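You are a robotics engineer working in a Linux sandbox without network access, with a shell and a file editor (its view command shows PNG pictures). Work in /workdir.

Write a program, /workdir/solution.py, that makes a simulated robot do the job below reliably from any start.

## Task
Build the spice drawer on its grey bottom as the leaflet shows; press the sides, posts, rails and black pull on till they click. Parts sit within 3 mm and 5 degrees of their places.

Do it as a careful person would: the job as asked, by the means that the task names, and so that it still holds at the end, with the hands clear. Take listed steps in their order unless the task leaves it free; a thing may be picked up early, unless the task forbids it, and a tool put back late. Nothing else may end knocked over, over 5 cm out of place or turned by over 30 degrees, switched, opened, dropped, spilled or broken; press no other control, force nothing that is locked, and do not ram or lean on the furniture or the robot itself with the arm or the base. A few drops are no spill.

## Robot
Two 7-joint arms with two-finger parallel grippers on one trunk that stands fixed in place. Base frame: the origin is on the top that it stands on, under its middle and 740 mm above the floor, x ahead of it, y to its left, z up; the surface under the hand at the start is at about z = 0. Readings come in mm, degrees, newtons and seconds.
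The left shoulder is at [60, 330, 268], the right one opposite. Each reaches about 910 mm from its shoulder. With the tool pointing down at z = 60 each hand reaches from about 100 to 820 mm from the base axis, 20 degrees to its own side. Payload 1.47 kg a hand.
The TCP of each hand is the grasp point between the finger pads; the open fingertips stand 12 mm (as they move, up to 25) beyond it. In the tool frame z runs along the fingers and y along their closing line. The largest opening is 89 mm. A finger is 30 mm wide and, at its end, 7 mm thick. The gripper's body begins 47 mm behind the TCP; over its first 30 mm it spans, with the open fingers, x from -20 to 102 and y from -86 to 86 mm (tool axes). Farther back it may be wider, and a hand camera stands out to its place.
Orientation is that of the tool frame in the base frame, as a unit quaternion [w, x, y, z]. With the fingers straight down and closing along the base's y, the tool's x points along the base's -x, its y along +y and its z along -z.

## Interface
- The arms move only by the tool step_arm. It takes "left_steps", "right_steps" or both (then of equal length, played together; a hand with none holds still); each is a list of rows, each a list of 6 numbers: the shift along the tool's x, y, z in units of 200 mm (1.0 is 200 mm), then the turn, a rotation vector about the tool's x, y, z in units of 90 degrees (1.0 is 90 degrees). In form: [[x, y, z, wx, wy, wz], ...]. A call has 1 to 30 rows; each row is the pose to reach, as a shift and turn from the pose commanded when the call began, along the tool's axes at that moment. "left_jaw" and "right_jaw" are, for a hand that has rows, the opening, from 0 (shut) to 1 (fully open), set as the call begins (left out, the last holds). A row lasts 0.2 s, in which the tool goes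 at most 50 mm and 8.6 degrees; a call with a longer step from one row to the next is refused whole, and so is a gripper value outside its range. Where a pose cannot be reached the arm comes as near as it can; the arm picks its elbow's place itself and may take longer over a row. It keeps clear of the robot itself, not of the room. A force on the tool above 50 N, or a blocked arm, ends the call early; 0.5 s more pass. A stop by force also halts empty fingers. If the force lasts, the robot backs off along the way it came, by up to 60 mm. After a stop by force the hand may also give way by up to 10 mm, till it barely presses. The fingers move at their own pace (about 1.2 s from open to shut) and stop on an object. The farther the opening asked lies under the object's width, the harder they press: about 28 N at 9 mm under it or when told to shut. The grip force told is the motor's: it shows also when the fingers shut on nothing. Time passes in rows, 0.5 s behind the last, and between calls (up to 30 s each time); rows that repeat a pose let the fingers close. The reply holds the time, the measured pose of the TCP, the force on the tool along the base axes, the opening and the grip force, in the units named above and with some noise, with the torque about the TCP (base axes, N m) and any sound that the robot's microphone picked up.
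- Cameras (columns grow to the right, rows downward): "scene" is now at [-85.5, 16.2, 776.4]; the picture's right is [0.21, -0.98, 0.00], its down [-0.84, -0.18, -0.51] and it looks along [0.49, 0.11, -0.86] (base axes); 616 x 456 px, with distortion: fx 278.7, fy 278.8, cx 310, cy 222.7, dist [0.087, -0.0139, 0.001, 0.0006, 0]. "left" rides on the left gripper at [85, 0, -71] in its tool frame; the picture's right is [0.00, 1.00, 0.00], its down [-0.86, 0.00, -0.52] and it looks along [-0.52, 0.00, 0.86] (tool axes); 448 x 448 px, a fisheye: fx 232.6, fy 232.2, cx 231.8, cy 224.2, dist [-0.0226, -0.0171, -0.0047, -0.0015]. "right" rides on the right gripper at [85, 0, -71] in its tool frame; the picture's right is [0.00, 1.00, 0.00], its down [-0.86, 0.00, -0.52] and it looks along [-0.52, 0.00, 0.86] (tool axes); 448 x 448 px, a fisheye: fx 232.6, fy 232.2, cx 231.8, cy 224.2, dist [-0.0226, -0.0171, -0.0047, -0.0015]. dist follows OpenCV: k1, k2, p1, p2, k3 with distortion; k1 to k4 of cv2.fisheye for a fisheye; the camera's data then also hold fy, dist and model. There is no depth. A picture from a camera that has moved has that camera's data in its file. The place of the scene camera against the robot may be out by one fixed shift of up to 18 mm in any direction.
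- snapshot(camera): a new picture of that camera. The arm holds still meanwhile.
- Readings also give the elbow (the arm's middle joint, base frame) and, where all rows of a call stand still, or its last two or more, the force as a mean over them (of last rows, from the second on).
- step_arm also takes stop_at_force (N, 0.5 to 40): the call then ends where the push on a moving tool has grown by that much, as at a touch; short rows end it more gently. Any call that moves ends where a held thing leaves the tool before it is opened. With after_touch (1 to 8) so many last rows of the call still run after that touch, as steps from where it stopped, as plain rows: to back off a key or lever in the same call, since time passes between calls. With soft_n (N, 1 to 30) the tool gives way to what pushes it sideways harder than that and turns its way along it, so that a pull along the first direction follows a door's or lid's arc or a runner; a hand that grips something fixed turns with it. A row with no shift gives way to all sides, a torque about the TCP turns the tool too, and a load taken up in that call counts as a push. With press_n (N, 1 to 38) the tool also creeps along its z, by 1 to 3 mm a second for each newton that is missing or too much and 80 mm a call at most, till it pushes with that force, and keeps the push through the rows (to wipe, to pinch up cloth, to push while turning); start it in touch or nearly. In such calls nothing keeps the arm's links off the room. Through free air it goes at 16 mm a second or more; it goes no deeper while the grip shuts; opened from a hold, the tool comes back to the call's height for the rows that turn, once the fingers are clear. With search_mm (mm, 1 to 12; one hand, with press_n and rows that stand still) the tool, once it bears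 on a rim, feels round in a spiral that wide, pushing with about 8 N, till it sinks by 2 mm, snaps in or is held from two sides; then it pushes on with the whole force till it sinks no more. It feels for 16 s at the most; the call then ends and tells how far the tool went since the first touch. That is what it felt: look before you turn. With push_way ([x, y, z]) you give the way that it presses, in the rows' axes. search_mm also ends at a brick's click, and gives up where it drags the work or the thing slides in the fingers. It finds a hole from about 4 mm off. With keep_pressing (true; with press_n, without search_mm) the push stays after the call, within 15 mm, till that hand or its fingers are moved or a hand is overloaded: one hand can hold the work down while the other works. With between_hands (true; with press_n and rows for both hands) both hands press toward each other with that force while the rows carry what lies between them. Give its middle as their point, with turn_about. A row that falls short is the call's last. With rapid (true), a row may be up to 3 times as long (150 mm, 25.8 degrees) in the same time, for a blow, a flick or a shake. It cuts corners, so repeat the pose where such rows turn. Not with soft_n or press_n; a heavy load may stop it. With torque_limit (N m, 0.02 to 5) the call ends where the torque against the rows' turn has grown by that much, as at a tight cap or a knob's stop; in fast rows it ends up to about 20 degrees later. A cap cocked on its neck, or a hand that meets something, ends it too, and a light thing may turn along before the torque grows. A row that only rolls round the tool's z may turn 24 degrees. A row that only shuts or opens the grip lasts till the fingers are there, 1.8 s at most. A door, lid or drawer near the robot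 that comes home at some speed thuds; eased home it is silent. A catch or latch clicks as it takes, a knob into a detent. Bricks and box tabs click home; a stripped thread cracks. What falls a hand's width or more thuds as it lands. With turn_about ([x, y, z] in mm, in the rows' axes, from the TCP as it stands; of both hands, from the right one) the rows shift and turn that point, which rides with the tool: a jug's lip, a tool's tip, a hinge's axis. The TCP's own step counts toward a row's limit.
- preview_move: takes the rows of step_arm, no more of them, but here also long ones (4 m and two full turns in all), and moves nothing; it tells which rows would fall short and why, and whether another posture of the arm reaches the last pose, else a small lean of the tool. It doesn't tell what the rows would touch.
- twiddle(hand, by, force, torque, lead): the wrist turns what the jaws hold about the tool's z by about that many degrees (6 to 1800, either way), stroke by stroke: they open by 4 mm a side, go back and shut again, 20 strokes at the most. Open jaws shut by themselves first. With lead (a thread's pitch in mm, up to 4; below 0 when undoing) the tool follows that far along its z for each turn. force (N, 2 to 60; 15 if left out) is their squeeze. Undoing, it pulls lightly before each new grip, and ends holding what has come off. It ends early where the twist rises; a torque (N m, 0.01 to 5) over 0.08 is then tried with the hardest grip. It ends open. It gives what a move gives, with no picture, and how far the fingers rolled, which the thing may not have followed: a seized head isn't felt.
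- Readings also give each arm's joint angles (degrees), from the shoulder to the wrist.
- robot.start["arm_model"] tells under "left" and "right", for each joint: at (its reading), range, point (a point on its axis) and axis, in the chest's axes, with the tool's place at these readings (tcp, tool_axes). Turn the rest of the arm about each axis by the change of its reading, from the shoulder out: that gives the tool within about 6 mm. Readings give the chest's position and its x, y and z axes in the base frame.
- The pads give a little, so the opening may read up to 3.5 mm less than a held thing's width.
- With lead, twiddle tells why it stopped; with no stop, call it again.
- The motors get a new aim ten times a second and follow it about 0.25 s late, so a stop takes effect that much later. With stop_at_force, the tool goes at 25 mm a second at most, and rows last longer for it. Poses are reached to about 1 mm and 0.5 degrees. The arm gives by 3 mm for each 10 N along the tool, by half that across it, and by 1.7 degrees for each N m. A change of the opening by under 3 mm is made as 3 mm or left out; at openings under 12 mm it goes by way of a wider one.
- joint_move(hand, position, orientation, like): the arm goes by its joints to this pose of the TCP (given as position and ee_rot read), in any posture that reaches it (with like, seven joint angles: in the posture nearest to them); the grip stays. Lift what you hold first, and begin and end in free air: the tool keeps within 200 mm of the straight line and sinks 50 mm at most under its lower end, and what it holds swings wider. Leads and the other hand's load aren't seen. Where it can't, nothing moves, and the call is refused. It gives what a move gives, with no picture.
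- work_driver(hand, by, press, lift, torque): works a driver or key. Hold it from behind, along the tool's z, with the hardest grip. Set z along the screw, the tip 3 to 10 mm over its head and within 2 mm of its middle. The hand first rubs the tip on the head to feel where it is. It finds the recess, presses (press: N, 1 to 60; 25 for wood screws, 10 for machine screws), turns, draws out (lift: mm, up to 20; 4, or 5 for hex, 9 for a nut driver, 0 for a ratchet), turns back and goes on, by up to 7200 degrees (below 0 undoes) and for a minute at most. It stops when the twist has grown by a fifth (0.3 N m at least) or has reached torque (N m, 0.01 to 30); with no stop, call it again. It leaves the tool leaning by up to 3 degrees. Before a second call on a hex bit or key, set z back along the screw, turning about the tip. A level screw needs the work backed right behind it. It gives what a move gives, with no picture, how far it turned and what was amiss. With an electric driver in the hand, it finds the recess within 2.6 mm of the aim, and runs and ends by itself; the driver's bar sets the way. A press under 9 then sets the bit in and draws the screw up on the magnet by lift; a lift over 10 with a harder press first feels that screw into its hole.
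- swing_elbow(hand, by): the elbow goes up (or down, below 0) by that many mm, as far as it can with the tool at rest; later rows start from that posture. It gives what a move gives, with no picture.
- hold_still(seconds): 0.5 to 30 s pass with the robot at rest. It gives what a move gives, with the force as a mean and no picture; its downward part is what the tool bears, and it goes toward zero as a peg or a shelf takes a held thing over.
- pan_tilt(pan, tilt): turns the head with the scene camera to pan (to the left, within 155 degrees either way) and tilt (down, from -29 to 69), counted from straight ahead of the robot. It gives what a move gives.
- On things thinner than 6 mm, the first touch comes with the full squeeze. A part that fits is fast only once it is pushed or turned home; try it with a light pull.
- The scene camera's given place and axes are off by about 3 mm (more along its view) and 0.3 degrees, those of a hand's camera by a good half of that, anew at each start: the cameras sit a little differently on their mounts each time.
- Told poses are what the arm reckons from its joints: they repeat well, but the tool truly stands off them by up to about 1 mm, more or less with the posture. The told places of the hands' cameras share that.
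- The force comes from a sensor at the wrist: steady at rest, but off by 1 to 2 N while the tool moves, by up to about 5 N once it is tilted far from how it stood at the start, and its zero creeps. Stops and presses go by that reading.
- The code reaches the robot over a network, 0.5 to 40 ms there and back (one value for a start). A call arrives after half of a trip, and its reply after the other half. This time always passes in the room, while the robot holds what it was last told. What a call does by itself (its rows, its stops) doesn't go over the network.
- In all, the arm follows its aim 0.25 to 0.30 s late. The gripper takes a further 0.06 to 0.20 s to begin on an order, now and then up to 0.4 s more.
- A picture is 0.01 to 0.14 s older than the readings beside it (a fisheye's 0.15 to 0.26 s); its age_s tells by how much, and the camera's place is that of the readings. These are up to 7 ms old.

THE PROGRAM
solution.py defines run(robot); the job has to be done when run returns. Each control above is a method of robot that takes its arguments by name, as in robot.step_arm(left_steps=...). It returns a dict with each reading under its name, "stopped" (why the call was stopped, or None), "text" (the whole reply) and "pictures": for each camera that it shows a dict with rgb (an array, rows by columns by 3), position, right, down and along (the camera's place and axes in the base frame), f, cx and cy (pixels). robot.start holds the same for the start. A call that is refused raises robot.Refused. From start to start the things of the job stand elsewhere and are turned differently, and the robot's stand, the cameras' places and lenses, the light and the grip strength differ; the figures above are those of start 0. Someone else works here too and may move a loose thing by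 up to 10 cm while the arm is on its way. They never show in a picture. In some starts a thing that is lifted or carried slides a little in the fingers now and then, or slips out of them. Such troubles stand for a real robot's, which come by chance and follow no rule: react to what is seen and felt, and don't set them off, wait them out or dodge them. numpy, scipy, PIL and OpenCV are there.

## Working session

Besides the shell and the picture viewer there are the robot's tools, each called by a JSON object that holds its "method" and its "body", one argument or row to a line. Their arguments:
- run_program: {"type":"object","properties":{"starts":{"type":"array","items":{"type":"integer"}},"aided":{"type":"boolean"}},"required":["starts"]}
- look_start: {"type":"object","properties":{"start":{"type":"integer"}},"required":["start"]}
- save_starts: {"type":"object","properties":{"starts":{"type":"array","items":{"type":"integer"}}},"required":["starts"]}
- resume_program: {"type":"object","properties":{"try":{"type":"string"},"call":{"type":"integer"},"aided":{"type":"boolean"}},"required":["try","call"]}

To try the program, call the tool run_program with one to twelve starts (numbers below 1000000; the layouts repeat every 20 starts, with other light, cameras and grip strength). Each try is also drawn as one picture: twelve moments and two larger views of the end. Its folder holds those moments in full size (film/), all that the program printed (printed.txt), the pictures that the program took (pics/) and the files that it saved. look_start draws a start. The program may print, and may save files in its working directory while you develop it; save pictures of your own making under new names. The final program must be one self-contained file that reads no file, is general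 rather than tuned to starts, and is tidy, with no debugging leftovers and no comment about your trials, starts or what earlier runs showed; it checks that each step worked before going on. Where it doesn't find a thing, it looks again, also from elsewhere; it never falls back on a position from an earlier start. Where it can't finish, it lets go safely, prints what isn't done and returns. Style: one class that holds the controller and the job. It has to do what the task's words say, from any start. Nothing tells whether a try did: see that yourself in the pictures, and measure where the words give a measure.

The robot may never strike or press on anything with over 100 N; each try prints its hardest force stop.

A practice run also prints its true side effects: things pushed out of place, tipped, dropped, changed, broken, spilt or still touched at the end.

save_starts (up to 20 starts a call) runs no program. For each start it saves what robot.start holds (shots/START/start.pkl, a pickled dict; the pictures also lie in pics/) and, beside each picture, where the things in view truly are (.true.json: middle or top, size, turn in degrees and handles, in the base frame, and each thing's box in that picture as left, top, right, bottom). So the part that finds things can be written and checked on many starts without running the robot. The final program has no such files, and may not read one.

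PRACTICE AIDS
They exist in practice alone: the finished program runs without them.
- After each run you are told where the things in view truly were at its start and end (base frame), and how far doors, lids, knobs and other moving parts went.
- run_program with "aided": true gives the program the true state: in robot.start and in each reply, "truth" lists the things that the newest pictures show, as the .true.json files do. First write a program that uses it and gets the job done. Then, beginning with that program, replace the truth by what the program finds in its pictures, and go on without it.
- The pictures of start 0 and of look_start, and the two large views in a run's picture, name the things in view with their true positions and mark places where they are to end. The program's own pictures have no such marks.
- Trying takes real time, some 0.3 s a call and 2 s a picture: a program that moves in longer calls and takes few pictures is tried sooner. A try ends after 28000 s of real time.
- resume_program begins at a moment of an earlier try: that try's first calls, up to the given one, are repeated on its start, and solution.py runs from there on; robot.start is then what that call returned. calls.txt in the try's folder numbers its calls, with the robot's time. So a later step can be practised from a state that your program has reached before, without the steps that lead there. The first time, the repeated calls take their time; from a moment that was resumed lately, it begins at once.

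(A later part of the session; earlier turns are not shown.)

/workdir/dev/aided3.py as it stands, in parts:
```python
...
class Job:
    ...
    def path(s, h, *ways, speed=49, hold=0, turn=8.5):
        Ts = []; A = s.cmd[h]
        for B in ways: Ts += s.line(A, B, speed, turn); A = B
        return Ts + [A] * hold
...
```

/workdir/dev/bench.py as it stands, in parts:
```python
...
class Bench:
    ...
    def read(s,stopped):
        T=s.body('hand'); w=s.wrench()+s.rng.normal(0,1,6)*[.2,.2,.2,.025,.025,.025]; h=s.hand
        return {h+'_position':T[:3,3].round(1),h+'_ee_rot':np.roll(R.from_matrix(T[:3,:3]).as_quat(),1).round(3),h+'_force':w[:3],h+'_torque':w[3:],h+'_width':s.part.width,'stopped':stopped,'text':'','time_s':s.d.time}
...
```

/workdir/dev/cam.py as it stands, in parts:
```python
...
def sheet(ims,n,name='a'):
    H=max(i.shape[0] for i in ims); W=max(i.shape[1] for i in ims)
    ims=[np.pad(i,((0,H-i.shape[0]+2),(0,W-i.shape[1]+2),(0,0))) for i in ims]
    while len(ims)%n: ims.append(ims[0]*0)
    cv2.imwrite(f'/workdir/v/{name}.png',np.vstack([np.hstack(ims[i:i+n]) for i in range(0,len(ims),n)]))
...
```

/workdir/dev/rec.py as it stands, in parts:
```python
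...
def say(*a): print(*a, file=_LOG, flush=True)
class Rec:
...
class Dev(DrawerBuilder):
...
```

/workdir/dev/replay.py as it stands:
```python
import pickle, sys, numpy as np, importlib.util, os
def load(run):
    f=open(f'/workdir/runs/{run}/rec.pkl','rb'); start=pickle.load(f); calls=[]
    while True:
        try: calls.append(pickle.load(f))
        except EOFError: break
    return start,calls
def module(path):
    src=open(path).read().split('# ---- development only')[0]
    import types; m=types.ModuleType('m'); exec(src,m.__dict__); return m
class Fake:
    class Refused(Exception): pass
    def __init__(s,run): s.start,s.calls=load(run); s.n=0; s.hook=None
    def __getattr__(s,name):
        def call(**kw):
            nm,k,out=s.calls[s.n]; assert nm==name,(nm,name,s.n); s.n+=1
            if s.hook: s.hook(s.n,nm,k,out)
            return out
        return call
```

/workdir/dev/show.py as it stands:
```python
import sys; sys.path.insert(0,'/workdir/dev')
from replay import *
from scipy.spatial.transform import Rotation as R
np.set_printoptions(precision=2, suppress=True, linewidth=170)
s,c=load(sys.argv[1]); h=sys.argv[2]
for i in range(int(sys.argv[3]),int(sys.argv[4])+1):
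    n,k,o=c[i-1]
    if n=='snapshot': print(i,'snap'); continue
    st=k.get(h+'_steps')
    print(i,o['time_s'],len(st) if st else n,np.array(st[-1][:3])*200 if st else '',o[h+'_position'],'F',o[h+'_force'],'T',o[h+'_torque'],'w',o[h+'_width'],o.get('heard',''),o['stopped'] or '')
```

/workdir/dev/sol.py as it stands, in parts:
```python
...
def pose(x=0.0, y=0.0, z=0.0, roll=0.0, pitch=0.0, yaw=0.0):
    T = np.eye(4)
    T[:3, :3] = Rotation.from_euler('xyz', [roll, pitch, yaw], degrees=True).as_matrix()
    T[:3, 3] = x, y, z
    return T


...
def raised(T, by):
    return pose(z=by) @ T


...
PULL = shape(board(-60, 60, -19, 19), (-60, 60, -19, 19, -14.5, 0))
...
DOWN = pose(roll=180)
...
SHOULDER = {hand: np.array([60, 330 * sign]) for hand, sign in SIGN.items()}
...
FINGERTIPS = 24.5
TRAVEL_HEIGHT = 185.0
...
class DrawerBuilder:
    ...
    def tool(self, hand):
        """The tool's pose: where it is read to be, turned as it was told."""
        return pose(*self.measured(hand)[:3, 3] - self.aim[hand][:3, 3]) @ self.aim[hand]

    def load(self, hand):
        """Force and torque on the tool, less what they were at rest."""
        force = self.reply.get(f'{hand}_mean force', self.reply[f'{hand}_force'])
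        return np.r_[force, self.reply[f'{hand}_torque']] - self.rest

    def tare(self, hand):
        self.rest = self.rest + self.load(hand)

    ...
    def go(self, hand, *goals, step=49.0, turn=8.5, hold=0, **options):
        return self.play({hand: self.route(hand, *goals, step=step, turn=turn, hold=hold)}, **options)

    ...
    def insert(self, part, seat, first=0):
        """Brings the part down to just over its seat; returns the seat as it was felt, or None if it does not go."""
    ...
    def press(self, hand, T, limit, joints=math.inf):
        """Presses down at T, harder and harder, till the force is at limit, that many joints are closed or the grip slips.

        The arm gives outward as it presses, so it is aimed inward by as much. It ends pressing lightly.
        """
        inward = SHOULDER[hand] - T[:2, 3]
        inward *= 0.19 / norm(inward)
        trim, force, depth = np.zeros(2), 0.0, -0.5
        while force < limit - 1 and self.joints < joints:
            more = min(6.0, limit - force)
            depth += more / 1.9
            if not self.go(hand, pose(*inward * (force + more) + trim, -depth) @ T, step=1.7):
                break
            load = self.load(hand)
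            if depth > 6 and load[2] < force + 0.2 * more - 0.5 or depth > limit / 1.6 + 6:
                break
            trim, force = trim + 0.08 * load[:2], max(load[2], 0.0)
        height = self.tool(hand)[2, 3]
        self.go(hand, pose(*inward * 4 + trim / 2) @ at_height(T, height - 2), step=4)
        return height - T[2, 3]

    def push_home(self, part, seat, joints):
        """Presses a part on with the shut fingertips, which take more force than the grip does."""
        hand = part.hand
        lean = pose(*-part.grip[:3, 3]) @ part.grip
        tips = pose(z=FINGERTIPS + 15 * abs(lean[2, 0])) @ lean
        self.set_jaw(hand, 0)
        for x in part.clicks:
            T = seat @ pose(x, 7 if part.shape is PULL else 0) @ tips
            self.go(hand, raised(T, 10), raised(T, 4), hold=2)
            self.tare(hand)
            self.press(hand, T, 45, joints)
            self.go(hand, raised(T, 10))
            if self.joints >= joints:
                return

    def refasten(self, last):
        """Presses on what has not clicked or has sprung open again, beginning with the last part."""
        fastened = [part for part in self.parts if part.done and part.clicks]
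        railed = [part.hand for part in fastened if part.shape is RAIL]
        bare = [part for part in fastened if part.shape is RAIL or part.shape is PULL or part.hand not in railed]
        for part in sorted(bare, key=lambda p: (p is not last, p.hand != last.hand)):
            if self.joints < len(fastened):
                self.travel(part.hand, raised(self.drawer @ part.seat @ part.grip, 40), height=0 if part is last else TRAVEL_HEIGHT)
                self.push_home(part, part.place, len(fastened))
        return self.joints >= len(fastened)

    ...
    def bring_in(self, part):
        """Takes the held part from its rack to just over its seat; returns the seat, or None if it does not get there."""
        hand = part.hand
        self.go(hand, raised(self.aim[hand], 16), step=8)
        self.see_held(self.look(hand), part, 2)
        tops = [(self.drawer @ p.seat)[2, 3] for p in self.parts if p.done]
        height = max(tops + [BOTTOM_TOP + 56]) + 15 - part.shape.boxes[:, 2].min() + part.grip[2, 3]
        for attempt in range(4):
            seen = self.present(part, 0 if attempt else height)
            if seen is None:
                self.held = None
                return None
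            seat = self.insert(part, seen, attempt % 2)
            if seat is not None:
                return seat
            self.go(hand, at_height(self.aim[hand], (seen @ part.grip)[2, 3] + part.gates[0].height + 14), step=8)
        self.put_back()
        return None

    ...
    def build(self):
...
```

```bash
cd /workdir; cat > dev/state.py <<'E'
"""python dev/state.py RUN N : the builder's state after call N of a run -> dev/state.pkl"""
import sys, pickle; sys.path.insert(0,'/workdir/dev')
from replay import *
class Halt(Exception): pass
def state(run,n):
    m=module(f'/workdir/runs/{run}/solution.py'); r=Fake(run)
    class B(m.DrawerBuilder):
        def take(s,reply):
            super().take(reply)
            if r.n>=n: raise Halt
    b=B(r)
    try: b.build()
    except Halt: pass
    assert r.n==n,r.n
    return m,b
if __name__=='__main__':
    m,b=state(sys.argv[1],int(sys.argv[2]))
    d={k:v for k,v in b.__dict__.items() if k not in('robot','parts','held','reply')}
    d['parts']=[{k:v for k,v in p.__dict__.items() if k in('place','done','grip')} for p in b.parts]; d['held']=None if b.held is None else b.held.name
    pickle.dump(d,open('/workdir/dev/state.pkl','wb'))
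E
cat >> dev/rec.py <<'E'
def resumed(robot):
    b = Dev(Rec(robot)); d = pickle.load(open('/workdir/dev/state.pkl', 'rb'))
    for p, q in zip(b.parts, d.pop('parts')): p.__dict__.update(q)
    held = d.pop('held'); b.held = next((p for p in b.parts if p.name == held), None); b.__dict__.update(d)
    return b
E
python dev/state.py 014_start22 102
cat > dev/x1.py <<'E'
def run(robot):
    b = resumed(robot); h = 'left'; side = b.parts[0]
    T = side.place @ pose(z=FINGERTIPS) @ DOWN
    def rep(tag): say(tag, 'pos', (b.tool(h)[:3, 3] - T[:3, 3]).round(1), 'F', b.load(h)[:3].round(1), 'joints', b.joints)
    b.go(h, hold=12); b.tare(h); rep('wait')
    for rnd, (depth, mode) in enumerate([(1.5, 'slow'), (2.5, 'slow'), (4, 'slow'), (4, 'fast'), (4, 'rapid'), (7, 'slow'), (7, 'fast'), (7, 'rapid'), (4, 'slow'), (4, 'fast'), (4, 'rapid'), (2.5, 'fast')]):
        say('--', depth, mode)
        b.go(h, raised(T, 4), hold=1)
        inward = SHOULDER[h] - T[:2, 3]; inward *= 0.19 / norm(inward)
        b.go(h, pose(*inward * 1.9 * (depth - 0.8), -depth) @ T, step=1.7); rep('press')
        if mode == 'slow':
            b.go(h, pose(0, 0, 0) @ T, step=0.7); rep('half'); b.go(h, raised(T, 6), step=2)
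        elif mode == 'fast': b.go(h, raised(T, 10))
        else: b.go(h, raised(T, 45))
        rep('up')
E
cat dev/sol.py dev/rec.py dev/x1.py > solution.py
```

```text
left side: in
right side: in
```

{"method": "resume_program", "body": {
  "try": "014_start22",
  "call": 102
}}

```text
start 22: the program ran to its end; ended at 185 s after 42 calls; force stops 0; side effects: none; picture: runs/015_start22/film.png
truly, at the start (base frame, mm): drawer back middle [305.0, -182.0, 43.0], turned 0.0 degrees; oak drawer front middle [305.0, 599.0, 71.0], turned 180.0 degrees; oak divider middle [305.0, 402.0, 38.0], turned 0.0 degrees; oak divider middle [305.0, 442.0, 38.0], turned 0.0 degrees; oak divider middle [305.0, 482.0, 38.0], turned 0.0 degrees; walnut divider middle [305.0, -62.0, 38.0], turned 0.0 degrees; walnut divider middle [305.0, -102.0, 38.0], turned 0.0 degrees; walnut divider middle [305.0, -142.0, 38.0], turned 0.0 degrees; left drawer side middle [305.0, 360.0, 50.0], turned -90.0 degrees; right drawer side middle [305.0, -20.0, 50.0], turned -90.0 degrees; rail post middle [395.0, 535.0, 39.0], turned -90.0 degrees; rail post middle [440.0, 535.0, 39.0], turned -90.0 degrees; rail post middle [355.0, -235.0, 39.0], turned -90.0 degrees; rail post middle [410.0, -235.0, 39.0], turned -90.0 degrees; gallery rail middle [255.0, 533.0, 34.0], turned -90.0 degrees; gallery rail middle [255.0, -282.0, 34.0], turned -90.0 degrees
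truly, at the end (base frame, mm): drawer back middle [441.0, 170.0, 59.0], turned -90.0 degrees; oak drawer front middle [305.0, 599.0, 71.0], turned 180.0 degrees; oak divider middle [305.0, 402.0, 38.0], turned 0.0 degrees; oak divider middle [305.0, 442.0, 38.0], turned 0.0 degrees; oak divider middle [305.0, 482.0, 38.0], turned 0.0 degrees; walnut divider middle [305.0, -62.0, 38.0], turned 0.0 degrees; walnut divider middle [305.0, -102.0, 38.0], turned 0.0 degrees; walnut divider middle [305.0, -142.0, 38.0], turned 0.0 degrees; left drawer side middle [323.0, 294.0, 54.0], turned -90.0 degrees; right drawer side middle [323.0, 46.0, 54.0], turned -90.0 degrees; rail post middle [395.0, 535.0, 39.0], turned -90.0 degrees; rail post middle [440.0, 535.0, 39.0], turned -90.0 degrees; rail post middle [355.0, -235.0, 39.0], turned -90.0 degrees; rail post middle [410.0, -235.0, 39.0], turned -90.0 degrees; gallery rail middle [255.0, 533.0, 34.0], turned -90.0 degrees; gallery rail middle [255.0, -282.0, 34.0], turned -90.0 degrees
```

```bash
cd /workdir; cat $(ls -d runs/* | tail -1)/dev.txt
```

```text
wait pos [ 0.1 -0.1  9.4] F [0. 0. 0.] joints 1
-- 1.5 slow
press pos [-0.4  0.1 -0.7] F [-1.2  0.4  2.7] joints 1
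half pos [-0.4  0.1 -0.6] F [-0.4  0.2  0.6] joints 1
up pos [-0.3  0.1  6. ] F [-0.2  0.1 -0.2] joints 1
-- 2.5 slow
press pos [-0.4  0.1 -0.8] F [-3.   0.6  5.6] joints 1
half pos [-0.5  0.1 -0.7] F [-0.2 -0.2  0. ] joints 1
up pos [-0.2  0.3  5.6] F [-0.2 -0.1 -0.1] joints 1
-- 4 slow
press pos [-1.2 -0.1 -0.6] F [-3.2 -1.6  7.6] joints 1
half pos [-0.7  0.  -0.7] F [-0.3 -0.   0.5] joints 1
up pos [0.1 0.2 5.3] F [-0.2 -0.   0. ] joints 1
-- 4 fast
press pos [-0.6  0.  -0.7] F [-3.4 -1.7  7.8] joints 1
up pos [-0.7  0.1  9. ] F [-0.4 -0.1 -0.1] joints 1
-- 4 rapid
press pos [-0.9  0.1 -0.8] F [-3.3 -1.6  7.8] joints 1
up pos [-0.5  0.1 44.4] F [-0.1 -0.2 -0.3] joints 1
-- 7 slow
      heard snap 159.1
press pos [-1.2 -0.1 -0.8] F [-4.6 -0.2 14.3] joints 2
half pos [-0.1  0.2 -0.8] F [-0.6 -0.2  0.6] joints 2
up pos [-0.2  0.4  5.5] F [-0.1 -0.  -0.1] joints 2
-- 7 fast
press pos [-1.1 -0.2 -0.7] F [-4.5 -0.3 14.2] joints 2
up pos [-0.6  0.6  9.2] F [-0.3 -0.   0. ] joints 2
-- 7 rapid
press pos [-0.7  0.1 -0.7] F [-4.5 -0.6 14.3] joints 2
up pos [-0.9  0.3 43.8] F [-0.   0.2 -0.2] joints 2
-- 4 slow
press pos [-0.7 -0.1 -0.8] F [-3.9  1.   7.9] joints 2
half pos [-0.1  0.2 -0.5] F [-0.2 -0.4  0.7] joints 2
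up pos [-0.4  0.3  5.6] F [-0.  -0.2  0. ] joints 2
-- 4 fast
press pos [-0.6  0.  -0.8] F [-1.6  2.4  7.2] joints 2
up pos [-0.6 -0.3  9.8] F [-0.1 -0.  -0.3] joints 2
-- 4 rapid
press pos [-0.7  0.1 -0.6] F [-4.1  1.   8.3] joints 2
up pos [-0.8  0.4 44.8] F [-0.1  0.1 -0.3] joints 2
-- 2.5 fast
press pos [-0.7  0.4 -0.8] F [-2.8  0.6  5.6] joints 2
up pos [-0.4  0.1 10. ] F [ 0.1 -0.2  0.1] joints 2
```

```bash
cd /workdir; python - <<'E'
s=open('dev/sol.py').read()
s=s.replace('''        while force < limit - 1 and self.joints < joints:
            more = min(6.0, limit - force)
''','''        while force < limit - 1:
            more = min(6.0, limit - force)
            limit = limit if self.joints < joints else 0
''')
s=s.replace("till the force is at limit, that many joints are closed or the grip slips.","till the force is at limit, the grip slips or a step after that many joints are closed.")
s=s.replace("if depth > 6 and load[2] < force + 0.2 * more - 0.5 or depth > limit / 1.6 + 6:","if depth > 6 and load[2] < force + 0.2 * more - 0.5 or depth > 34:")
s=s.replace("def push_home(self, part, seat, joints):","def push_home(self, part, force, joints):")
s=s.replace("T = seat @ pose(x, 7 if part.shape is PULL else 0) @ tips","T = part.place @ pose(x, 7 if part.shape is PULL else 0) @ tips")
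s=s.replace("self.press(hand, T, 45, joints)","self.press(hand, T, force, joints)")
s=s.replace('''        for part in sorted(bare, key=lambda p: (p is not last, p.hand != last.hand)):
''','''        for force, part in itertools.product((30, 45, 45), sorted(bare, key=lambda p: (p is not last, p.hand != last.hand))):
''')
s=s.replace("height=0 if part is last else TRAVEL_HEIGHT)","height=TRAVEL_HEIGHT - 20)")
s=s.replace("self.push_home(part, part.place, len(fastened))","self.push_home(part, 45 if part is last else force, len(fastened))")
s=s.replace("self.insert(part, seen, attempt % 2)","self.insert(part, seen, 1 - attempt % 2)")
open('dev/sol.py','w').write(s)
E
cat dev/sol.py dev/rec.py > solution.py
```

```text
(no output)
```

{"method": "run_program", "body": {
  "starts": [23]
}}

```text
start 23: the program ran to its end; ended at 295 s after 297 calls; force stops 0; side effects: none; picture: runs/016_start23/film.png
truly, at the start (base frame, mm): drawer back middle [355.0, -232.0, 43.0], turned 0.0 degrees; oak drawer front middle [355.0, 549.0, 71.0], turned 180.0 degrees; oak divider middle [355.0, 352.0, 38.0], turned 0.0 degrees; oak divider middle [355.0, 392.0, 38.0], turned 0.0 degrees; oak divider middle [355.0, 432.0, 38.0], turned 0.0 degrees; walnut divider middle [355.0, -112.0, 38.0], turned 0.0 degrees; walnut divider middle [355.0, -152.0, 38.0], turned 0.0 degrees; walnut divider middle [355.0, -192.0, 38.0], turned 0.0 degrees; left drawer side middle [355.0, 310.0, 50.0], turned -90.0 degrees; right drawer side middle [355.0, -70.0, 50.0], turned -90.0 degrees; rail post middle [445.0, 485.0, 39.0], turned -90.0 degrees; rail post middle [490.0, 485.0, 39.0], turned -90.0 degrees; rail post middle [405.0, -285.0, 39.0], turned -90.0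 degrees; rail post middle [460.0, -285.0, 39.0], turned -90.0 degrees; gallery rail middle [305.0, 483.0, 34.0], turned -90.0 degrees; gallery rail middle [305.0, -332.0, 34.0], turned -90.0 degrees
truly, at the end (base frame, mm): drawer back middle [491.0, 119.0, 59.0], turned -90.0 degrees; oak drawer front middle [351.0, 615.0, 35.0], turned 176.0 degrees; oak divider middle [355.0, 352.0, 38.0], turned 0.0 degrees; oak divider middle [355.0, 392.0, 38.0], turned 0.0 degrees; oak divider middle [355.0, 432.0, 38.0], turned 0.0 degrees; walnut divider middle [355.0, -112.0, 38.0], turned 0.0 degrees; walnut divider middle [355.0, -152.0, 38.0], turned 0.0 degrees; walnut divider middle [355.0, -192.0, 38.0], turned 0.0 degrees; left drawer side middle [374.0, 244.0, 54.0], turned -90.0 degrees; right drawer side middle [373.0, -4.0, 54.0], turned -90.0 degrees; rail post middle [445.0, 485.0, 39.0], turned -90.0 degrees; rail post middle [490.0, 485.0, 39.0], turned -90.0 degrees; rail post middle [405.0, -285.0, 39.0], turned -90.0 degrees; rail post middle [460.0, -285.0, 39.0], turned -90.0 degrees; gallery rail middle [305.0, 483.0, 34.0], turned -90.0 degrees; gallery rail middle [305.0, -332.0, 34.0], turned -90.0 degrees
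left side: in
right side: in
back: in
Stopped: the front is not to be found.
Not done: front, oak divider 1, oak divider 2, oak divider 3, walnut divider 1, walnut divider 2, walnut divider 3, post 1, post 2, post 3, post 4, left rail, right rail, pull
```

```bash
cd /workdir; sed -n '/^back/,$p' $(ls -d runs/* | tail -1)/dev.txt | grep -v "press z" | head -150
```

```text
back 111.7 #100
   fit <genexpr> [-2.35  1.07  0.39  0.    0.   -0.11] 0.74 62
   fit see_held [-0.65  0.49  0.02  0.    0.    0.02] 0.80 35
   fit see_held [-0.22 -0.27 -0.03 -0.    0.01  0.03] 0.79 34
   fit see_drawer [ 0.66  0.12  0.37 -0.    0.01 -0.01] 0.86 69
   fit see_drawer [-0.05 -0.03 -0.01  0.    0.    0.01] 0.87 30
     #110 insert err [ 0.19 -0.   -0.14 -0.16  0.    0.03] [0.1 0.3 2.1]
     #111 g56 aim -1.5  0.0  0.0  6.0 -1.1 | is -0.8 -0.5  0.4  6.0 -1.4 | F  0.6  0.1  0.6  0.3 -0.2
     #112 g56 aim -1.4  0.0  0.2  6.0 -3.3 | is -0.9  0.5  0.1  5.3 -4.2 | F  0.8  0.1  1.2  0.1 -0.2
     #113 g56 aim  0.0  0.0  0.8  6.0 -3.3 | is  0.0  0.1  0.4  6.0 -3.5 | F  0.3  0.1  0.3  0.3 -0.2
      heard pop 127.1
     #114 g56 aim  0.6  0.0  0.8  6.0 -3.3 | is  0.9  0.7  0.3  5.5 -3.7 | F -0.0  0.0 -0.1  0.2 -0.1
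     #115 g56 aim  1.2  0.0  0.8  6.0 -3.3 | is  0.8  0.8  0.4  5.6 -3.9 | F -0.0  0.1 -0.1  0.1 -0.1
     #116 g56 aim  1.8  0.0  0.8  6.0 -3.3 | is  2.1  1.3  0.8  6.0 -3.5 | F -0.1  0.0 -0.2  0.3  0.0
     #117 g56 aim  2.4  0.0  0.8  6.0 -3.3 | is  2.5  1.4  0.9  4.9 -3.9 | F -0.5  0.1 -0.2  0.5  0.5
     #118 g56 aim  3.0  0.0  0.8  6.0 -3.3 | is  3.5 -0.1  0.8  5.0 -3.8 | F -0.2  0.0 -1.2  0.4  0.8
     #119 g56 aim  3.0  0.4  0.8 -1.1 -3.3 | is  3.3  1.1  0.7 -1.8 -3.9 | F -0.1 -0.2 -1.3  0.3  0.3
     #120 g56 aim  3.2  0.4  0.1 -3.3 -3.3 | is  3.4  0.8  1.0 -3.7 -3.7 | F -0.2 -0.0 -0.5  0.3  0.4
     #121 insert err [-1.2   0.11  1.76  0.32  0.16  0.15] [0.9 3.1 2.4]
   felt [ 2.53  0.2   0.    0.    0.   -0.11] grip [  0.05   0.   -10.09  -0.     0.     0.  ]
   push_home right side
      heard snap 147.4
   fit see_drawer [ 0.35 -0.18  0.45 -0.    0.01 -0.11] 0.83 160
   fit see_drawer [-0.04 -0.04  0.01  0.    0.    0.01] 0.83 56
   fit check [-0.25  0.02 -0.37 -0.    0.44 -0.06] 0.89 62
front 154.2 #135
   fit <genexpr> [ 0.33  0.89 -0.1   0.    0.    0.18] 0.79 128
   fit see_held [-0.2  -0.8   0.06  0.    0.   -0.01] 0.39 57
      heard pop 167.2
   fit see_held [ 0.08 -1.03  0.02 -0.   -0.   -0.06] 0.15 57
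   fit see_drawer [ 0.73 -0.64  0.16 -0.01  0.02  0.26] 0.77 129
   fit see_drawer [ 0.12 -0.08  0.04 -0.    0.   -0.03] 0.78 74
     #145 insert err [ 0.5   0.5  -0.24  0.    0.32  0.1 ] [-0.4  1.7 -0.2]
     #146 g56 aim -1.5  0.0  0.0  6.0 -1.1 | is -1.2  1.4  1.4  4.7 -2.7 | F -1.1 -0.1  0.1 -3.2 -1.2
     #147 g56 aim -1.8  0.0  0.0  6.0 -3.3 | is -0.8  0.9  0.9  4.5 -3.3 | F  1.2  0.3  0.1 -1.7 -0.2
     #148 g56 aim  0.0  0.0  0.0  6.0 -3.3 | is -0.1  0.0  0.0  5.6 -3.9 | F -1.5 -0.1  0.2 -3.6 -1.2
     #149 g56 aim  0.0  0.0  0.0 -1.1 -3.3 | is -1.3 -0.4 -1.1  3.6 -1.2 | F  3.2  1.1  0.2  3.6  0.8
     #150 g56 aim  1.0  0.8  0.0 -1.1 -3.3 | is  1.4  0.0 -0.6  0.0 -0.7 | F  2.7 -0.1 -0.0  1.1  0.5
     #151 g56 aim  1.9  1.6  0.0 -1.1 -3.3 | is  1.9  0.1  0.1  0.3 -1.8 | F  0.1 -0.7 -0.1 -0.4 -0.5
     #152 g56 aim  2.2  1.3  0.0 -2.2 -3.3 | is  2.1  0.2  0.2  0.1 -1.6 | F  0.2 -0.5 -0.0 -0.1 -0.2
     #153 g56 aim  2.4  1.2  0.0 -3.3 -3.3 | is  2.2  0.3 -0.4  0.2 -2.3 | F  1.7 -0.1  0.0  1.9  0.1
     #154 g56 aim  3.1  0.4  0.0 -1.1 -3.3 | is  2.7  0.6 -0.1 -0.1 -3.6 | F -0.8 -0.1  0.2 -1.9 -1.2
     #155 g56 aim  3.1  0.4  0.0 -2.2 -3.3 | is  2.2  0.7 -0.0  0.2 -3.3 | F  0.0 -0.3  0.1 -0.1 -0.4
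     #156 g56 aim  3.3  0.4  0.0 -3.3 -3.3 | is  2.9  0.5  0.5 -0.8 -2.3 | F -0.3 -0.1  0.0  0.6 -0.5
      STOP stopped in row 3 (left hand): the force on the tool changed by as much as was asked; the commanded pose now lies on the row's line, as far along as the tool got
     #157 insert err [-0. -0. -0.  0.  0. -0.] [ 0.1  1.3 -2.4]
   felt None grip [ 0.52  0.   -9.75 -0.    1.51 -0.  ]
   fit see_held [ 1.2  -0.06 -0.02  0.   -0.01 -0.05] 0.28 58
   fit see_drawer [ 0.6  -0.36 -0.16 -0.01  0.03  0.1 ] 0.80 131
   fit see_drawer [-0.02 -0.05  0.01 -0.    0.   -0.02] 0.87 29
     #161 insert err [-1.19 -0.05  0.64 -0.4   0.51  0.15] [ 0.2 -1.7 -4.7]
     #162 g56 aim  1.5  0.0  0.0 -1.1  6.0 | is -1.6  0.2 -0.1  1.3  5.2 | F  0.3  0.7 -0.0  0.4  0.2
     #163 g56 aim  1.6  0.2  0.0 -3.3  6.0 | is -1.4 -0.1 -0.4  0.9  5.6 | F  1.8  0.6  0.1  3.5  0.6
     #164 g56 aim  1.5  0.8  0.0 -1.1  6.0 | is -0.9 -0.0 -0.3  0.0  5.6 | F  0.6  0.0  0.0  0.9  0.0
     #165 g56 aim  1.6  0.8  0.0 -2.2  6.0 | is -1.2  0.1 -0.2  0.2  5.4 | F  0.5  0.0 -0.0  0.7  0.0
     #166 g56 aim  1.8  0.8  0.0 -3.3  6.0 | is -1.2 -0.1 -0.4  0.1  5.3 | F  1.7  0.0  0.1  3.3  0.6
     #167 g56 aim  1.5  1.6  0.0 -1.1  6.0 | is -1.0  1.7 -0.9  0.2  4.9 | F  0.3  0.2  0.1  0.2 -0.2
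     #168 g56 aim  1.6  1.6  0.0 -2.2  6.0 | is -1.2  1.4 -1.2 -0.1  4.6 | F  0.3 -0.0 -0.0  0.5  0.1
     #169 g56 aim  1.6  1.6  0.0 -3.3  6.0 | is -1.4  1.4 -1.6 -0.0  5.0 | F  0.3  0.7  0.1  2.0 -0.1
     #170 g56 aim  1.5  0.4  0.0 -1.1  6.0 | is -0.9 -0.2 -1.1  0.5  5.1 | F  0.1  0.3 -0.0  0.0  0.0
     #171 g56 aim  1.5  0.4  0.0 -2.2  6.0 | is -1.0 -0.1 -1.0 -0.0  4.6 | F -0.0  0.3 -0.0  0.1  0.0
     #172 g56 aim  1.5  0.5  0.0 -3.3  6.0 | is -1.8 -0.1 -1.7 -0.1  5.5 | F  0.8  0.9  0.2  2.1  0.3
     #173 g56 aim  1.5 -0.6  0.0 -1.1  6.0 | is -0.9 -0.2 -0.5  0.1  4.9 | F -0.2  1.0 -0.1  0.2  0.1
     #174 g56 aim  1.4 -0.1  0.0 -2.2  6.0 | is -1.7 -0.3 -0.6 -0.1  4.7 | F  0.7  1.3 -0.0  0.7  0.0
     #175 g56 aim  1.6  0.5  0.0 -3.3  6.0 | is -1.9 -0.2 -1.1 -0.0  5.1 | F  0.1  0.7  0.0  1.9  0.2
     #176 g56 aim  1.5 -1.4  0.0 -1.1  6.0 | is -1.2 -0.6 -0.9  0.1  5.1 | F -0.2  1.9 -0.2  0.2  0.2
     #177 g56 aim  1.4 -0.4  0.0 -2.2  6.0 | is -1.2 -0.5 -0.7 -0.0  4.7 | F  0.5  2.0 -0.2  0.7  0.1
     #178 g56 aim  1.6  0.6  0.0 -3.3  6.0 | is -1.3 -0.3 -1.2  0.1  5.1 | F  1.7  0.9 -0.1  3.3  0.7
     #179 g56 aim  1.5 -2.2  0.0 -1.1  6.0 | is -0.9 -0.4 -1.1  0.0  4.6 | F -0.3  2.3 -0.3  0.3 -0.1
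     #180 g56 aim  1.4 -1.0 -0.0 -2.2  6.0 | is -1.8 -0.5 -0.8 -0.1  4.5 | F  0.8  1.9 -0.2  1.0  0.1
     #181 g56 aim  1.6  0.0 -0.0 -3.3  6.0 | is -1.6 -0.6 -0.8 -0.3  5.3 | F  0.4  0.7  0.1  2.0  0.2
     #182 g56 aim  1.5 -1.0 -0.0 -1.1  6.0 | is -1.6 -0.6 -0.8  0.1  4.2 | F  0.4  2.4 -0.1  1.1  0.0
     #183 g56 aim  1.6  0.3 -0.0 -2.2  6.0 | is -1.3 -0.5 -1.4 -0.0  5.1 | F  0.3  0.8  0.0  1.8 -0.2
     #184 g56 aim  1.5  0.0 -0.0 -1.1  6.0 | is -1.3 -0.8 -0.4 -0.1  4.3 | F  1.0  1.1 -0.0  1.2 -0.1
     #185 g56 aim  1.5  1.0 -0.0 -1.1  6.0 | is -1.1  0.2 -1.0 -0.2  4.5 | F  0.1  0.1 -0.1  0.0  0.0
     #186 g56 aim  1.5  1.0 -0.0 -2.2  6.0 | is -1.4  0.3 -1.3 -0.2  4.8 | F  0.5  0.3 -0.1  1.8 -0.1
     #187 g56 aim  1.5  2.0 -0.0 -1.1  6.0 | is -1.6  0.2 -1.4  0.1  4.7 | F  0.3  0.4 -0.1  1.7  0.1
     #188 g56 aim  1.5  2.8 -0.0 -1.1  6.0 | is -1.8  2.6 -1.1  0.0  4.1 | F  0.1  0.1 -0.0  0.5 -0.0
     #189 g56 aim  1.5  2.8 -0.0 -2.2  6.0 | is -1.2  2.1 -0.8 -0.1  5.0 | F  0.8 -0.2  0.0  1.7  0.1
     #190 g56 aim  1.5  1.6 -0.0 -1.1  6.0 | is -1.3  1.1 -0.5 -0.1  4.2 | F  0.3  0.3 -0.0  0.7  0.0
     #191 g56 aim  1.6  1.6 -0.0 -2.2  6.0 | is -1.5  0.8 -0.8 -0.0  4.6 | F  0.2  0.6  0.0  1.8  0.1
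     #192 g56 aim  1.5  0.4 -0.0 -1.1  6.0 | is -1.0 -0.4 -0.7 -0.2  4.0 | F  0.8  0.7  0.1  1.1 -0.1
     #193 g56 aim  1.5 -0.8 -0.0 -1.1  6.0 | is -1.5 -0.5 -0.8  0.6  4.4 | F  0.4  0.5  0.0  0.0 -0.2
     #194 g56 aim  1.6 -0.7 -0.0 -2.2  6.0 | is -1.6 -0.3  0.1 -0.1  4.8 | F  1.1  2.1 -0.2  2.3  0.6
     #195 g56 aim  1.5 -2.0 -0.0 -1.1  6.0 | is -1.7 -0.5 -1.5 -0.0  4.7 | F  0.1  2.7 -0.2  1.5  0.3
     #196 g56 aim  1.5 -0.5 -0.0 -2.2  6.0 | is -1.6 -0.4 -0.6  0.2  4.9 | F  0.5  2.1 -0.2  1.6  0.2
     #197 g56 aim  1.7  0.6 -0.0 -3.3  6.0 | is -1.6 -0.5 -0.8  0.2  4.9 | F  1.6  0.8 -0.1  3.9  0.5
     #198 g56 aim  1.5 -3.0 -0.0 -1.1  6.0 | is -1.4 -0.5 -0.1 -0.2  3.4 | F  0.4  3.6 -0.2  1.5  0.4
     #199 g56 aim  1.6 -1.0 -0.0 -2.2  6.0 | is -1.8 -0.9 -0.2 -0.2  4.4 | F  1.7  2.0 -0.1  2.9  0.5
     #200 g56 aim  1.5 -1.5 -0.0 -1.1  6.0 | is -1.7 -0.9 -1.2 -0.1  3.5 | F  0.0  2.7 -0.1  1.1  0.3
     #201 g56 aim  1.5 -0.0 -0.0 -2.2  6.0 | is -1.7 -0.9 -1.5 -0.1  4.2 | F  0.4  0.9 -0.1  2.1  0.1
     #202 g56 aim  1.5  0.0 -0.0 -1.1  6.0 | is -1.6 -0.8 -1.4 -0.1  4.0 | F  0.3  0.7  0.1  2.2  0.1
     #203 g56 aim  1.5  1.5 -0.0 -1.1  6.0 | is -1.1  0.3 -0.6  0.1  3.7 | F -0.1 -0.1 -0.0  0.6  0.0
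     #204 g56 aim  1.5  1.5 -0.0 -2.2  6.0 | is -1.4  0.7 -0.9 -0.2  4.1 | F  1.1  0.0 -0.0  2.1  0.4
   felt None grip [ 0.5   0.   -9.78 -0.    1.43 -0.  ]
   fit see_held [-1.51 -0.07  0.03  0.   -0.01  0.09] 0.28 58
   fit see_drawer [-0.02 -0.33 -0.07 -0.    0.03 -0.15] 0.78 130
   fit see_drawer [ 0.17 -0.03  0.02 -0.    0.   -0.02] 0.91 47
     #208 insert err [-0.93 -0.68 -0.24 -0.32  0.52 -0.02] [0.  0.1 0. ]
     #209 g56 aim -1.5  0.0  0.0  6.0 -1.1 | is -3.4 -0.6 -0.7  6.6 -2.3 | F -0.1  0.2  0.0  0.0  0.2
     #210 g56 aim -1.5  0.0  0.0  6.0 -3.3 | is -4.2 -0.7 -1.2  6.6 -5.1 | F -0.1  0.3  0.1 -0.1  0.2
     #211 g56 aim  0.0  0.0  0.0  6.0 -3.3 | is -2.8 -0.4 -0.2  6.2 -5.5 | F  0.2  0.2  0.2  0.2 -0.0
     #212 g56 aim  0.6  0.0  0.0  6.0 -3.3 | is -1.2 -0.4 -0.9  6.1 -5.6 | F -0.1  0.2  0.1 -0.1  0.2
     #213 g56 aim  1.2  0.0  0.0  6.0 -3.3 | is -1.7 -0.4 -0.9  6.2 -5.1 | F  0.0  0.3  0.1 -0.1  0.1
     #214 g56 aim  1.8  0.0  0.0  6.0 -3.3 | is -0.7 -0.7 -0.5  6.1 -5.6 | F  0.1  0.1 -0.0 -0.0 -0.0
     #215 g56 aim  2.4  0.0  0.0  6.0 -3.3 | is -0.8 -0.3 -0.9  6.1 -5.6 | F  0.0  0.1 -0.0  0.0  0.1
     #216 g56 aim  3.0  0.0  0.0  6.0 -3.3 | is  0.5  0.3 -0.3  6.7 -5.0 | F  0.0  0.1  0.0  0.0  0.0
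     #217 g56 aim  3.0  0.0  0.0 -1.1 -3.3 | is -0.2 -0.5 -1.0 -0.3 -5.5 | F  0.2  0.1 -0.0  0.8 -0.1
     #218 g56 aim  3.3  0.0  0.0 -3.3 -3.3 | is -0.8 -0.4 -1.3 -0.5 -4.7 | F -1.0  0.7  0.1  2.2  0.3
     #219 g56 aim  3.2  0.8  0.0 -1.1 -3.3 | is  0.5  0.2 -0.6 -0.7 -6.1 | F  0.1  0.2  0.1  0.1 -0.0
     #220 g56 aim  3.5  0.8  0.0 -2.2 -3.3 | is  0.3  0.4 -0.5 -0.9 -5.6 | F  0.1  0.0  0.0  0.8  0.1
     #221 g56 aim  3.8  0.8  0.0 -3.3 -3.3 | is  0.4  0.4 -0.8 -1.2 -5.3 | F  1.4  0.6  0.0  3.5  0.4
     #222 g56 aim  4.3  1.6  0.0 -1.1 -3.3 | is  0.7  0.4 -0.4 -0.2 -6.3 | F -0.5  0.2 -0.0  1.7 -0.0
     #223 g56 aim  4.4  0.4  0.0 -1.1 -3.3 | is  0.8  0.2 -1.3  0.1 -6.3 | F -0.1  0.8  0.0  1.9  0.1
     #224 g56 aim  4.7 -0.6  0.0 -1.1 -3.3 | is  0.7  0.2 -1.3  0.1 -6.2 | F -0.2  0.7 -0.0  1.6  0.1
     #225 g56 aim  4.8 -1.4  0.0 -1.1 -3.3 | is  1.4 -0.6 -0.8  0.1 -5.6 | F  0.2  1.6 -0.0  1.8  0.1
     #226 g56 aim  5.1 -2.2  0.0 -1.1 -3.3 | is  2.1 -0.7 -1.5 -0.4 -6.0 | F -0.7  1.9 -0.1  1.4  0.2
     #227 g56 aim  5.2 -1.2  0.0 -2.2 -3.3 | is  2.0 -0.6 -0.8 -0.2 -5.8 | F -0.0  1.8  0.0  2.0  0.1
     #228 g56 aim  5.4 -1.0  0.0 -1.1 -3.3 | is  2.4 -0.8 -0.3 -0.1 -5.4 | F  0.0  1.4  0.1  2.0  0.3
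     #229 g56 aim  5.6  0.0  0.0 -1.1 -3.3 | is  2.9 -0.8 -1.0  0.0 -5.5 | F -0.7  0.5  0.1  1.3  0.2
     #230 g56 aim  5.7  1.0  0.0 -1.1 -3.3 | is  2.9 -0.8 -1.0 -0.0 -5.5 | F -0.6  0.5  0.1  1.5  0.1
     #231 g56 aim  5.8  2.0  0.0 -1.1 -3.3 | is  2.9  1.1 -0.4 -0.6 -5.1 | F  0.4 -0.3  0.1  1.5  0.3
     #232 g56 aim  6.1  2.8  0.0 -1.1 -3.3 | is  3.2  1.8 -0.4  0.4 -5.8 | F -0.4  0.1  0.1  1.0  0.2
     #233 g56 aim  6.2  1.6  0.0 -1.1 -3.3 | is  3.4  1.8 -0.4 -0.0 -5.6 | F -0.3  0.1  0.1  1.0  0.1
     #234 g56 aim  6.4  0.4  0.0 -1.1 -3.3 | is  3.7 -0.2 -1.0 -0.3 -4.9 | F  0.4  0.7  0.1  2.0  0.3
     #235 g56 aim  6.7 -0.8  0.0 -1.1 -3.3 | is  3.7 -0.2 -1.0  0.0 -5.1 | F  0.1  0.6  0.1  1.6  0.4
     #236 g56 aim  7.0 -2.0  0.0 -1.1 -3.3 | is  3.9 -0.7 -0.9 -0.3 -5.0 | F -0.0  1.8  0.0  1.6  0.3
     #237 g56 aim  7.2 -1.1  0.0 -2.2 -3.3 | is  3.9 -0.7 -0.9 -0.3 -5.0 | F  0.2  1.9  0.0  1.7  0.1
     #238 g56 aim  7.5 -0.1  0.0 -3.3 -3.3 | is  3.9 -0.8 -1.6 -0.3 -5.0 | F  1.5  0.9  0.2  3.7  0.7
     #239 g56 aim  8.0 -3.0  0.0 -1.1 -3.3 | is  4.7 -0.9 -1.4 -0.3 -5.5 | F -0.4  2.2  0.0  2.0 -0.3
     #240 g56 aim  8.2 -1.8  0.0 -2.2 -3.3 | is  5.0 -1.2 -1.4 -0.5 -5.1 | F -0.3  2.3 -0.1  1.7 -0.0
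     #241 g56 aim  8.3 -0.6  0.0 -3.3 -3.3 | is  5.2 -0.7 -1.5 -1.2 -4.7 | F  1.3  0.9  0.1  4.1  0.3
     #242 g56 aim  8.8 -1.5  0.0 -1.1 -3.3 | is  6.1 -0.7 -0.9 -0.3 -5.4 | F -0.7  1.7 -0.1  1.4  0.3
     #243 g56 aim  8.9 -0.6  0.0 -2.2 -3.3 | is  6.1 -0.9 -1.0 -0.4 -4.9 | F -0.2  0.7 -0.0  1.8  0.3
     #244 g56 aim  9.1  0.0  0.0 -1.1 -3.3 | is  6.0 -0.8 -0.9  0.0 -5.2 | F -0.1  0.7  0.0  2.0  0.2
     #245 g56 aim  9.3  1.5  0.0 -1.1 -3.3 | is  7.1 -0.0 -1.6 -0.1 -4.9 | F -0.1 -0.6 -0.2  1.4  0.1
   felt None grip [  0.13  -0.   -10.42  -0.    -0.34   0.  ]
   fit see_held [-0.7   0.08 -0.02  0.   -0.    0.1 ] 0.32 57
   fit see_drawer [ 0.57  0.49 -0.22 -0.    0.03  0.22] 0.81 103
   fit see_drawer [-0.   -0.11  0.04 -0.    0.   -0.02] 0.74 28
     #249 insert err [-1.61 -0.18 -0.46 -0.32  0.67 -0.08] [-0.2 -0.1 -0. ]
     #250 g56 aim  1.5  0.0  0.0 -1.1  6.0 | is -1.9  0.7 -1.2  0.0  3.7 | F  0.2  1.4 -0.1  0.2  0.4
     #251 g56 aim  1.6  0.7  0.0 -3.3  6.0 | is -1.9  0.7 -1.2 -0.7  4.4 | F  1.4  0.8  0.0  3.3  0.9
     #252 g56 aim  1.5  0.8  0.0 -1.1  6.0 | is -1.6  0.4 -0.8 -0.2  3.7 | F -0.3  0.9  0.1  1.8 -0.3
     #253 g56 aim  1.5  1.6  0.0 -1.1  6.0 | is -1.6  0.5 -1.1  0.0  3.6 | F -0.4  0.8  0.1  1.4  0.2
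     #254 g56 aim  1.5  0.4  0.0 -1.1  6.0 | is -1.6  0.7 -1.2 -0.0  3.6 | F -0.5  0.8  0.1  1.4  0.2
     #255 g56 aim  1.5 -0.6  0.0 -1.1  6.0 | is -1.4  0.4 -0.9  0.1  3.7 | F  0.1  2.0 -0.2  1.6  0.2
     #256 g56 aim  1.5  0.4  0.0 -2.2  6.0 | is -2.0  0.3 -1.0 -0.3  4.3 | F  1.3  2.0  0.2  2.8  1.0
     #257 g56 aim  1.5 -1.4  0.0 -1.1  6.0 | is -2.0  0.1 -1.2 -0.1  3.3 | F  0.3  2.6 -0.1  1.0  0.5
     #258 g56 aim  1.6  0.0  0.0 -2.2  6.0 | is -2.0  0.3 -0.9 -0.0  3.7 | F  0.2  1.9 -0.1  1.9  0.4
```

```bash
cd /workdir; sed -n '/^left side/,/^back/p' runs/016_start23/dev.txt | grep -v "fit " | cut -c1-110 | head -60; python dev/show.py 016_start23 left 136 146; python - <<'E'
import sys; sys.path.insert(0,'dev')
from replay import *
from cam import sheet
s,c=load('016_start23')
ims=[o['pictures'][k['camera']]['rgb'] for i,(n,k,o) in enumerate(c) if n=='snapshot' and 135<i<210]
print(len(ims)); sheet(ims[:4],2,'a')
E
```

```text
left side 36.5 #20
   mount left [ 0.98 -1.31  0.27 -0.13 -0.16 -0.32] [373.83 119.81  31.     0.     0.     0.19]
     #30 insert err [ 0.18  0.87 -0.17  0.11 -0.    0.09] [ 0.   0.1 -3.5]
     #31 g9.5 aim  0.0  0.0  0.0 -1.1 -1.1 | is -0.1  0.3  0.4 -1.0 -1.0 | F  0.5  0.6  0.0  0.9 -0.2
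     #32 g9.5 aim  0.1  0.1  0.0 -3.3 -3.3 | is  0.1  0.2  0.0 -3.4 -3.1 | F  0.1  0.6 -0.4  0.0  0.2
   felt [ 0.   -0.5   0.    0.    0.   -0.19] grip [ 0.65  0.   -0.25 -0.    0.    0.  ]
     #33 press z 1.1 [-1.  -0.9  9.3]
     #34 press z 0.9 [-0.7 -0.9 14.9]
      heard snap 52.5
     #35 press z -0.2 [-3.5 -1.4 20.5]
     #36 press z -0.2 [-2.9  0.7 24.1]
right side 58.5 #41
   mount right [ 1.13  1.6   0.11  0.11  0.37 -0.07] [374.74 119.67  31.     0.     0.     0.65]
     #51 insert err [-0.07  0.03 -0.33  0.    0.   -0.02] [-0.1  0.   0.1]
     #52 g9.5 aim  0.0  0.0  0.0 -1.1 -1.1 | is  0.4 -0.2  0.1  0.2  0.2 | F -1.2  0.0 -0.5  0.6  2.4
     #53 g9.5 aim  0.9  0.0  0.0 -1.1 -1.1 | is  1.3  0.2  0.4 -0.1  0.2 | F -1.3 -1.0 -0.2  3.2  1.3
     #54 g9.5 aim  0.6  0.6  0.6 -1.1 -1.1 | is  1.3  0.2  0.1 -0.1  0.2 | F  0.4 -0.0  0.1  0.4  1.4
     #55 g9.5 aim  0.0  0.9  0.9 -1.1 -1.1 | is  0.1  0.5  0.4 -0.3  0.3 | F  0.9  0.1 -0.3  1.1  0.9
     #56 g9.5 aim -0.6  0.6  0.6 -1.1 -1.1 | is -0.2  0.6  0.8 -0.3  0.3 | F  0.7  0.1  0.1  0.8  1.2
     #57 g9.5 aim -0.9  0.0  0.0 -1.1 -1.1 | is -0.4  0.1  0.3 -0.3  0.3 | F -0.1  0.1  0.5  2.8  0.7
     #58 g9.5 aim -0.6 -0.6 -0.6 -1.1 -1.1 | is -0.4 -0.9 -0.4 -0.4  0.2 | F -0.3  0.0  0.8  0.4  2.4
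     #59 g9.5 aim -0.0 -0.9 -0.9 -1.1 -1.1 | is -0.4 -1.1 -0.9 -0.4  0.2 | F -1.2  0.0  0.2  0.6  2.7
     #60 g9.5 aim  0.6 -0.6 -0.6 -1.1 -1.1 | is  0.8 -0.7 -0.8 -0.3  0.3 | F -1.6  0.0 -0.6  0.5  3.5
     #61 g9.5 aim  1.7  0.0  0.0 -1.1 -1.1 | is  2.2 -0.7 -0.8 -0.5  0.1 | F -0.5  0.1 -0.0  0.3  2.2
     #62 g9.5 aim  1.2  1.2  1.2 -1.1 -1.1 | is  2.2  0.7  0.7 -0.4  0.2 | F  0.9  0.1 -0.3  0.9  1.0
     #63 g9.5 aim  0.0  1.7  1.7 -1.1 -1.1 | is  0.7  1.7  1.6 -0.4  0.2 | F  1.0  0.1 -0.0  1.1  0.3
     #64 g9.5 aim -1.2  1.2  1.2 -1.1 -1.1 | is -1.5  0.9  0.5 -0.9 -0.6 | F  0.2  0.0 -0.7  0.3  1.4
     #65 g9.5 aim -1.7  0.0  0.0 -1.1 -1.1 | is -1.6  0.6  0.2 -0.9 -0.9 | F  0.1  1.2 -0.3  0.6 -0.1
     #66 g9.5 aim -1.7  0.4 -0.0 -2.2 -2.2 | is -1.7  0.8  0.4 -1.0 -1.0 | F -0.4  1.0 -0.5  0.9  1.5
     #67 g9.5 aim -1.2 -1.2 -1.2 -1.1 -1.1 | is -1.5  0.1 -0.3 -0.5 -0.8 | F -0.1  2.5 -0.2  1.5 -0.2
     #68 g9.5 aim -1.2 -0.2 -1.2 -2.2 -2.2 | is -1.4  0.2 -0.5 -0.7 -0.7 | F -0.2  0.6  0.7  1.4  1.2
     #69 g9.5 aim -0.0 -1.7 -1.7 -1.1 -1.1 | is -1.2 -1.9 -0.5 -0.2 -0.5 | F -2.2  0.1  1.1  0.3  1.9
     #70 g9.5 aim  1.2 -1.2 -1.2 -1.1 -1.1 | is -1.1 -1.9 -0.5 -0.2 -0.5 | F -5.1 -0.1  0.4  0.5  4.4
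     #71 g9.5 aim  2.5  0.0  0.0 -1.1 -1.1 | is -0.9 -1.3 -0.8  0.2 -0.7 | F -8.9 -0.2 -1.8  0.9  6.8
     #72 g9.5 aim  1.8  1.8  1.8 -1.1 -1.1 | is -0.9 -0.7 -0.8  0.1 -0.8 | F -7.4 -0.2 -3.0  0.7  6.0
     #73 g9.5 aim  0.0  2.5  2.5 -1.1 -1.1 | is -1.1 -0.0 -0.7 -0.1 -0.7 | F -5.8 -0.2 -3.4  0.7  5.4
     #74 g9.5 aim -1.8  1.8  1.8 -1.1 -1.1 | is -0.9  0.9  0.8 -0.9 -0.6 | F -0.3 -0.4 -1.3  1.4  1.0
     #75 g9.5 aim -2.5  0.0  0.0 -1.1 -1.1 | is -2.0  0.1  0.3 -0.9 -1.2 | F -0.1  1.1 -0.6  2.1  0.8
     #76 g9.5 aim -1.8 -1.8 -1.8 -1.1 -1.1 | is -1.9 -0.2 -0.6 -0.4 -1.0 | F -0.2  2.8 -0.0  1.3 -0.3
     #77 g9.5 aim -1.8 -0.6 -1.8 -2.2 -2.2 | is -1.8 -0.1 -0.5 -0.6 -1.2 | F -1.1  1.4  0.9  3.6  1.3
     #78 g9.5 aim -0.0 -2.5 -2.5 -1.1 -1.1 | is -0.6 -2.1 -1.3 -0.3 -0.3 | F -1.9 -0.0  1.6  1.0  2.7
     #79 g9.5 aim  1.8 -1.8 -1.8 -1.1 -1.1 | is -0.7 -1.8 -1.3 -0.1 -0.4 | F -5.1  0.1  0.7  0.2  5.0
   felt None grip [-0.08  0.   -0.09 -0.    0.    0.  ]
     #83 insert err [-0.42 -0.25  0.29 -0.23  0.    0.22] [-0.1 -0.1 -0.1]
     #84 g9.5 aim  0.0  0.0  0.0 -1.1 -1.1 | is -0.0  0.1  0.2 -0.9 -0.9 | F -1.0 -0.1  0.7  0.1  1.8
     #85 g9.5 aim  0.9  0.0  0.0 -1.1 -1.1 | is  0.0  0.1  0.2 -0.7 -1.0 | F -2.5 -0.2 -0.1  0.4  1.5
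     #86 g9.5 aim  0.6  0.6  0.6 -1.1 -1.1 | is -0.1  0.1  0.2 -0.4 -1.0 | F -2.9 -0.2 -0.3  0.2  1.8
     #87 g9.5 aim  0.0  0.9  0.9 -1.1 -1.1 | is  0.2  0.8  0.9 -0.7 -0.7 | F  0.1 -0.1  0.0  0.6 -0.2
     #88 g9.5 aim  0.0  0.9  0.9 -2.2 -2.2 | is  0.1  0.4  0.8 -1.0 -1.0 | F -1.3 -1.4  0.1  4.1  2.1
     #89 g9.5 aim -0.6  0.6  0.6 -1.1 -1.1 | is -0.6  0.2  0.3 -1.8 -1.5 | F  0.3 -0.0  0.4  0.3  0.4
     #90 g9.5 aim -0.6  0.6  0.7 -2.2 -2.2 | is -0.5  0.1  0.2 -2.4 -2.4 | F  0.5 -0.0  0.3  0.6  0.0
     #91 g9.5 aim -0.4  0.6  0.7 -3.3 -3.3 | is -0.5  0.2  0.3 -3.7 -3.4 | F  0.6 -0.0  0.3  0.8 -0.2
   felt [ 0.01  0.84  0.    0.    0.   -0.13] grip [-0.08  0.   -0.09 -0.    0.    0.  ]
     #92 press z 1.2 [-1.2 -1.4  9.5]
     #93 press z 1.1 [-1.9 -2.  16.3]
      heard snap 105.7
     #94 press z 0.2 [-2.2 -2.  20.7]
     #95 press z 0.2 [-1.5 -0.4 22.7]
back 111.7 #100
136 157.7 13 [ 15.76 -58.05  98.  ] [356.3, 557.7, 181.9] F [-0.2, 0.1, -0.2] T [-0.03, -0.04, 0.03] w 33.6  
137 snap
138 158.5 1 [ 0.45 -0.83 43.1 ] [355.8, 558.9, 139.0] F [-0.2, 0.2, -0.1] T [-0.05, -0.03, 0.02] w 33.6  
139 160.3 6 [ 0.  0. 27.] [356.2, 559.4, 111.5] F [0.0, 0.0, -0.2] T [-0.02, -0.02, 0.04] w 33.6  
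140 161.4 1 [0. 0. 0.] [356.3, 558.1, 111.6] F [0.1, -0.3, -0.1] T [-0.04, -0.06, -0.05] w 18.0  
141 163.2 2 [  0.   0. -16.] [357.2, 558.9, 128.8] F [1.3, -0.8, 3.3] T [-0.03, 0.03, 0.12] w 18.0  
142 snap
143 167.2 17 [-145.35  437.33  -59.81] [212.2, 121.0, 189.5] F [0.0, 3.4, 4.3] T [-0.33, -0.08, 0.04] w 18.0 pop 
144 snap
145 168.6 4 [-3.18 18.15 11.77] [230.1, 120.0, 175.7] F [-0.3, 1.7, -1.1] T [-0.24, 0.0, 0.01] w 18.0  
146 169.3 1 [0.66 2.85 1.59] [232.5, 120.6, 172.9] F [-0.2, 0.5, -4.7] T [-0.09, 0.01, 0.03] w 18.0  
5
```

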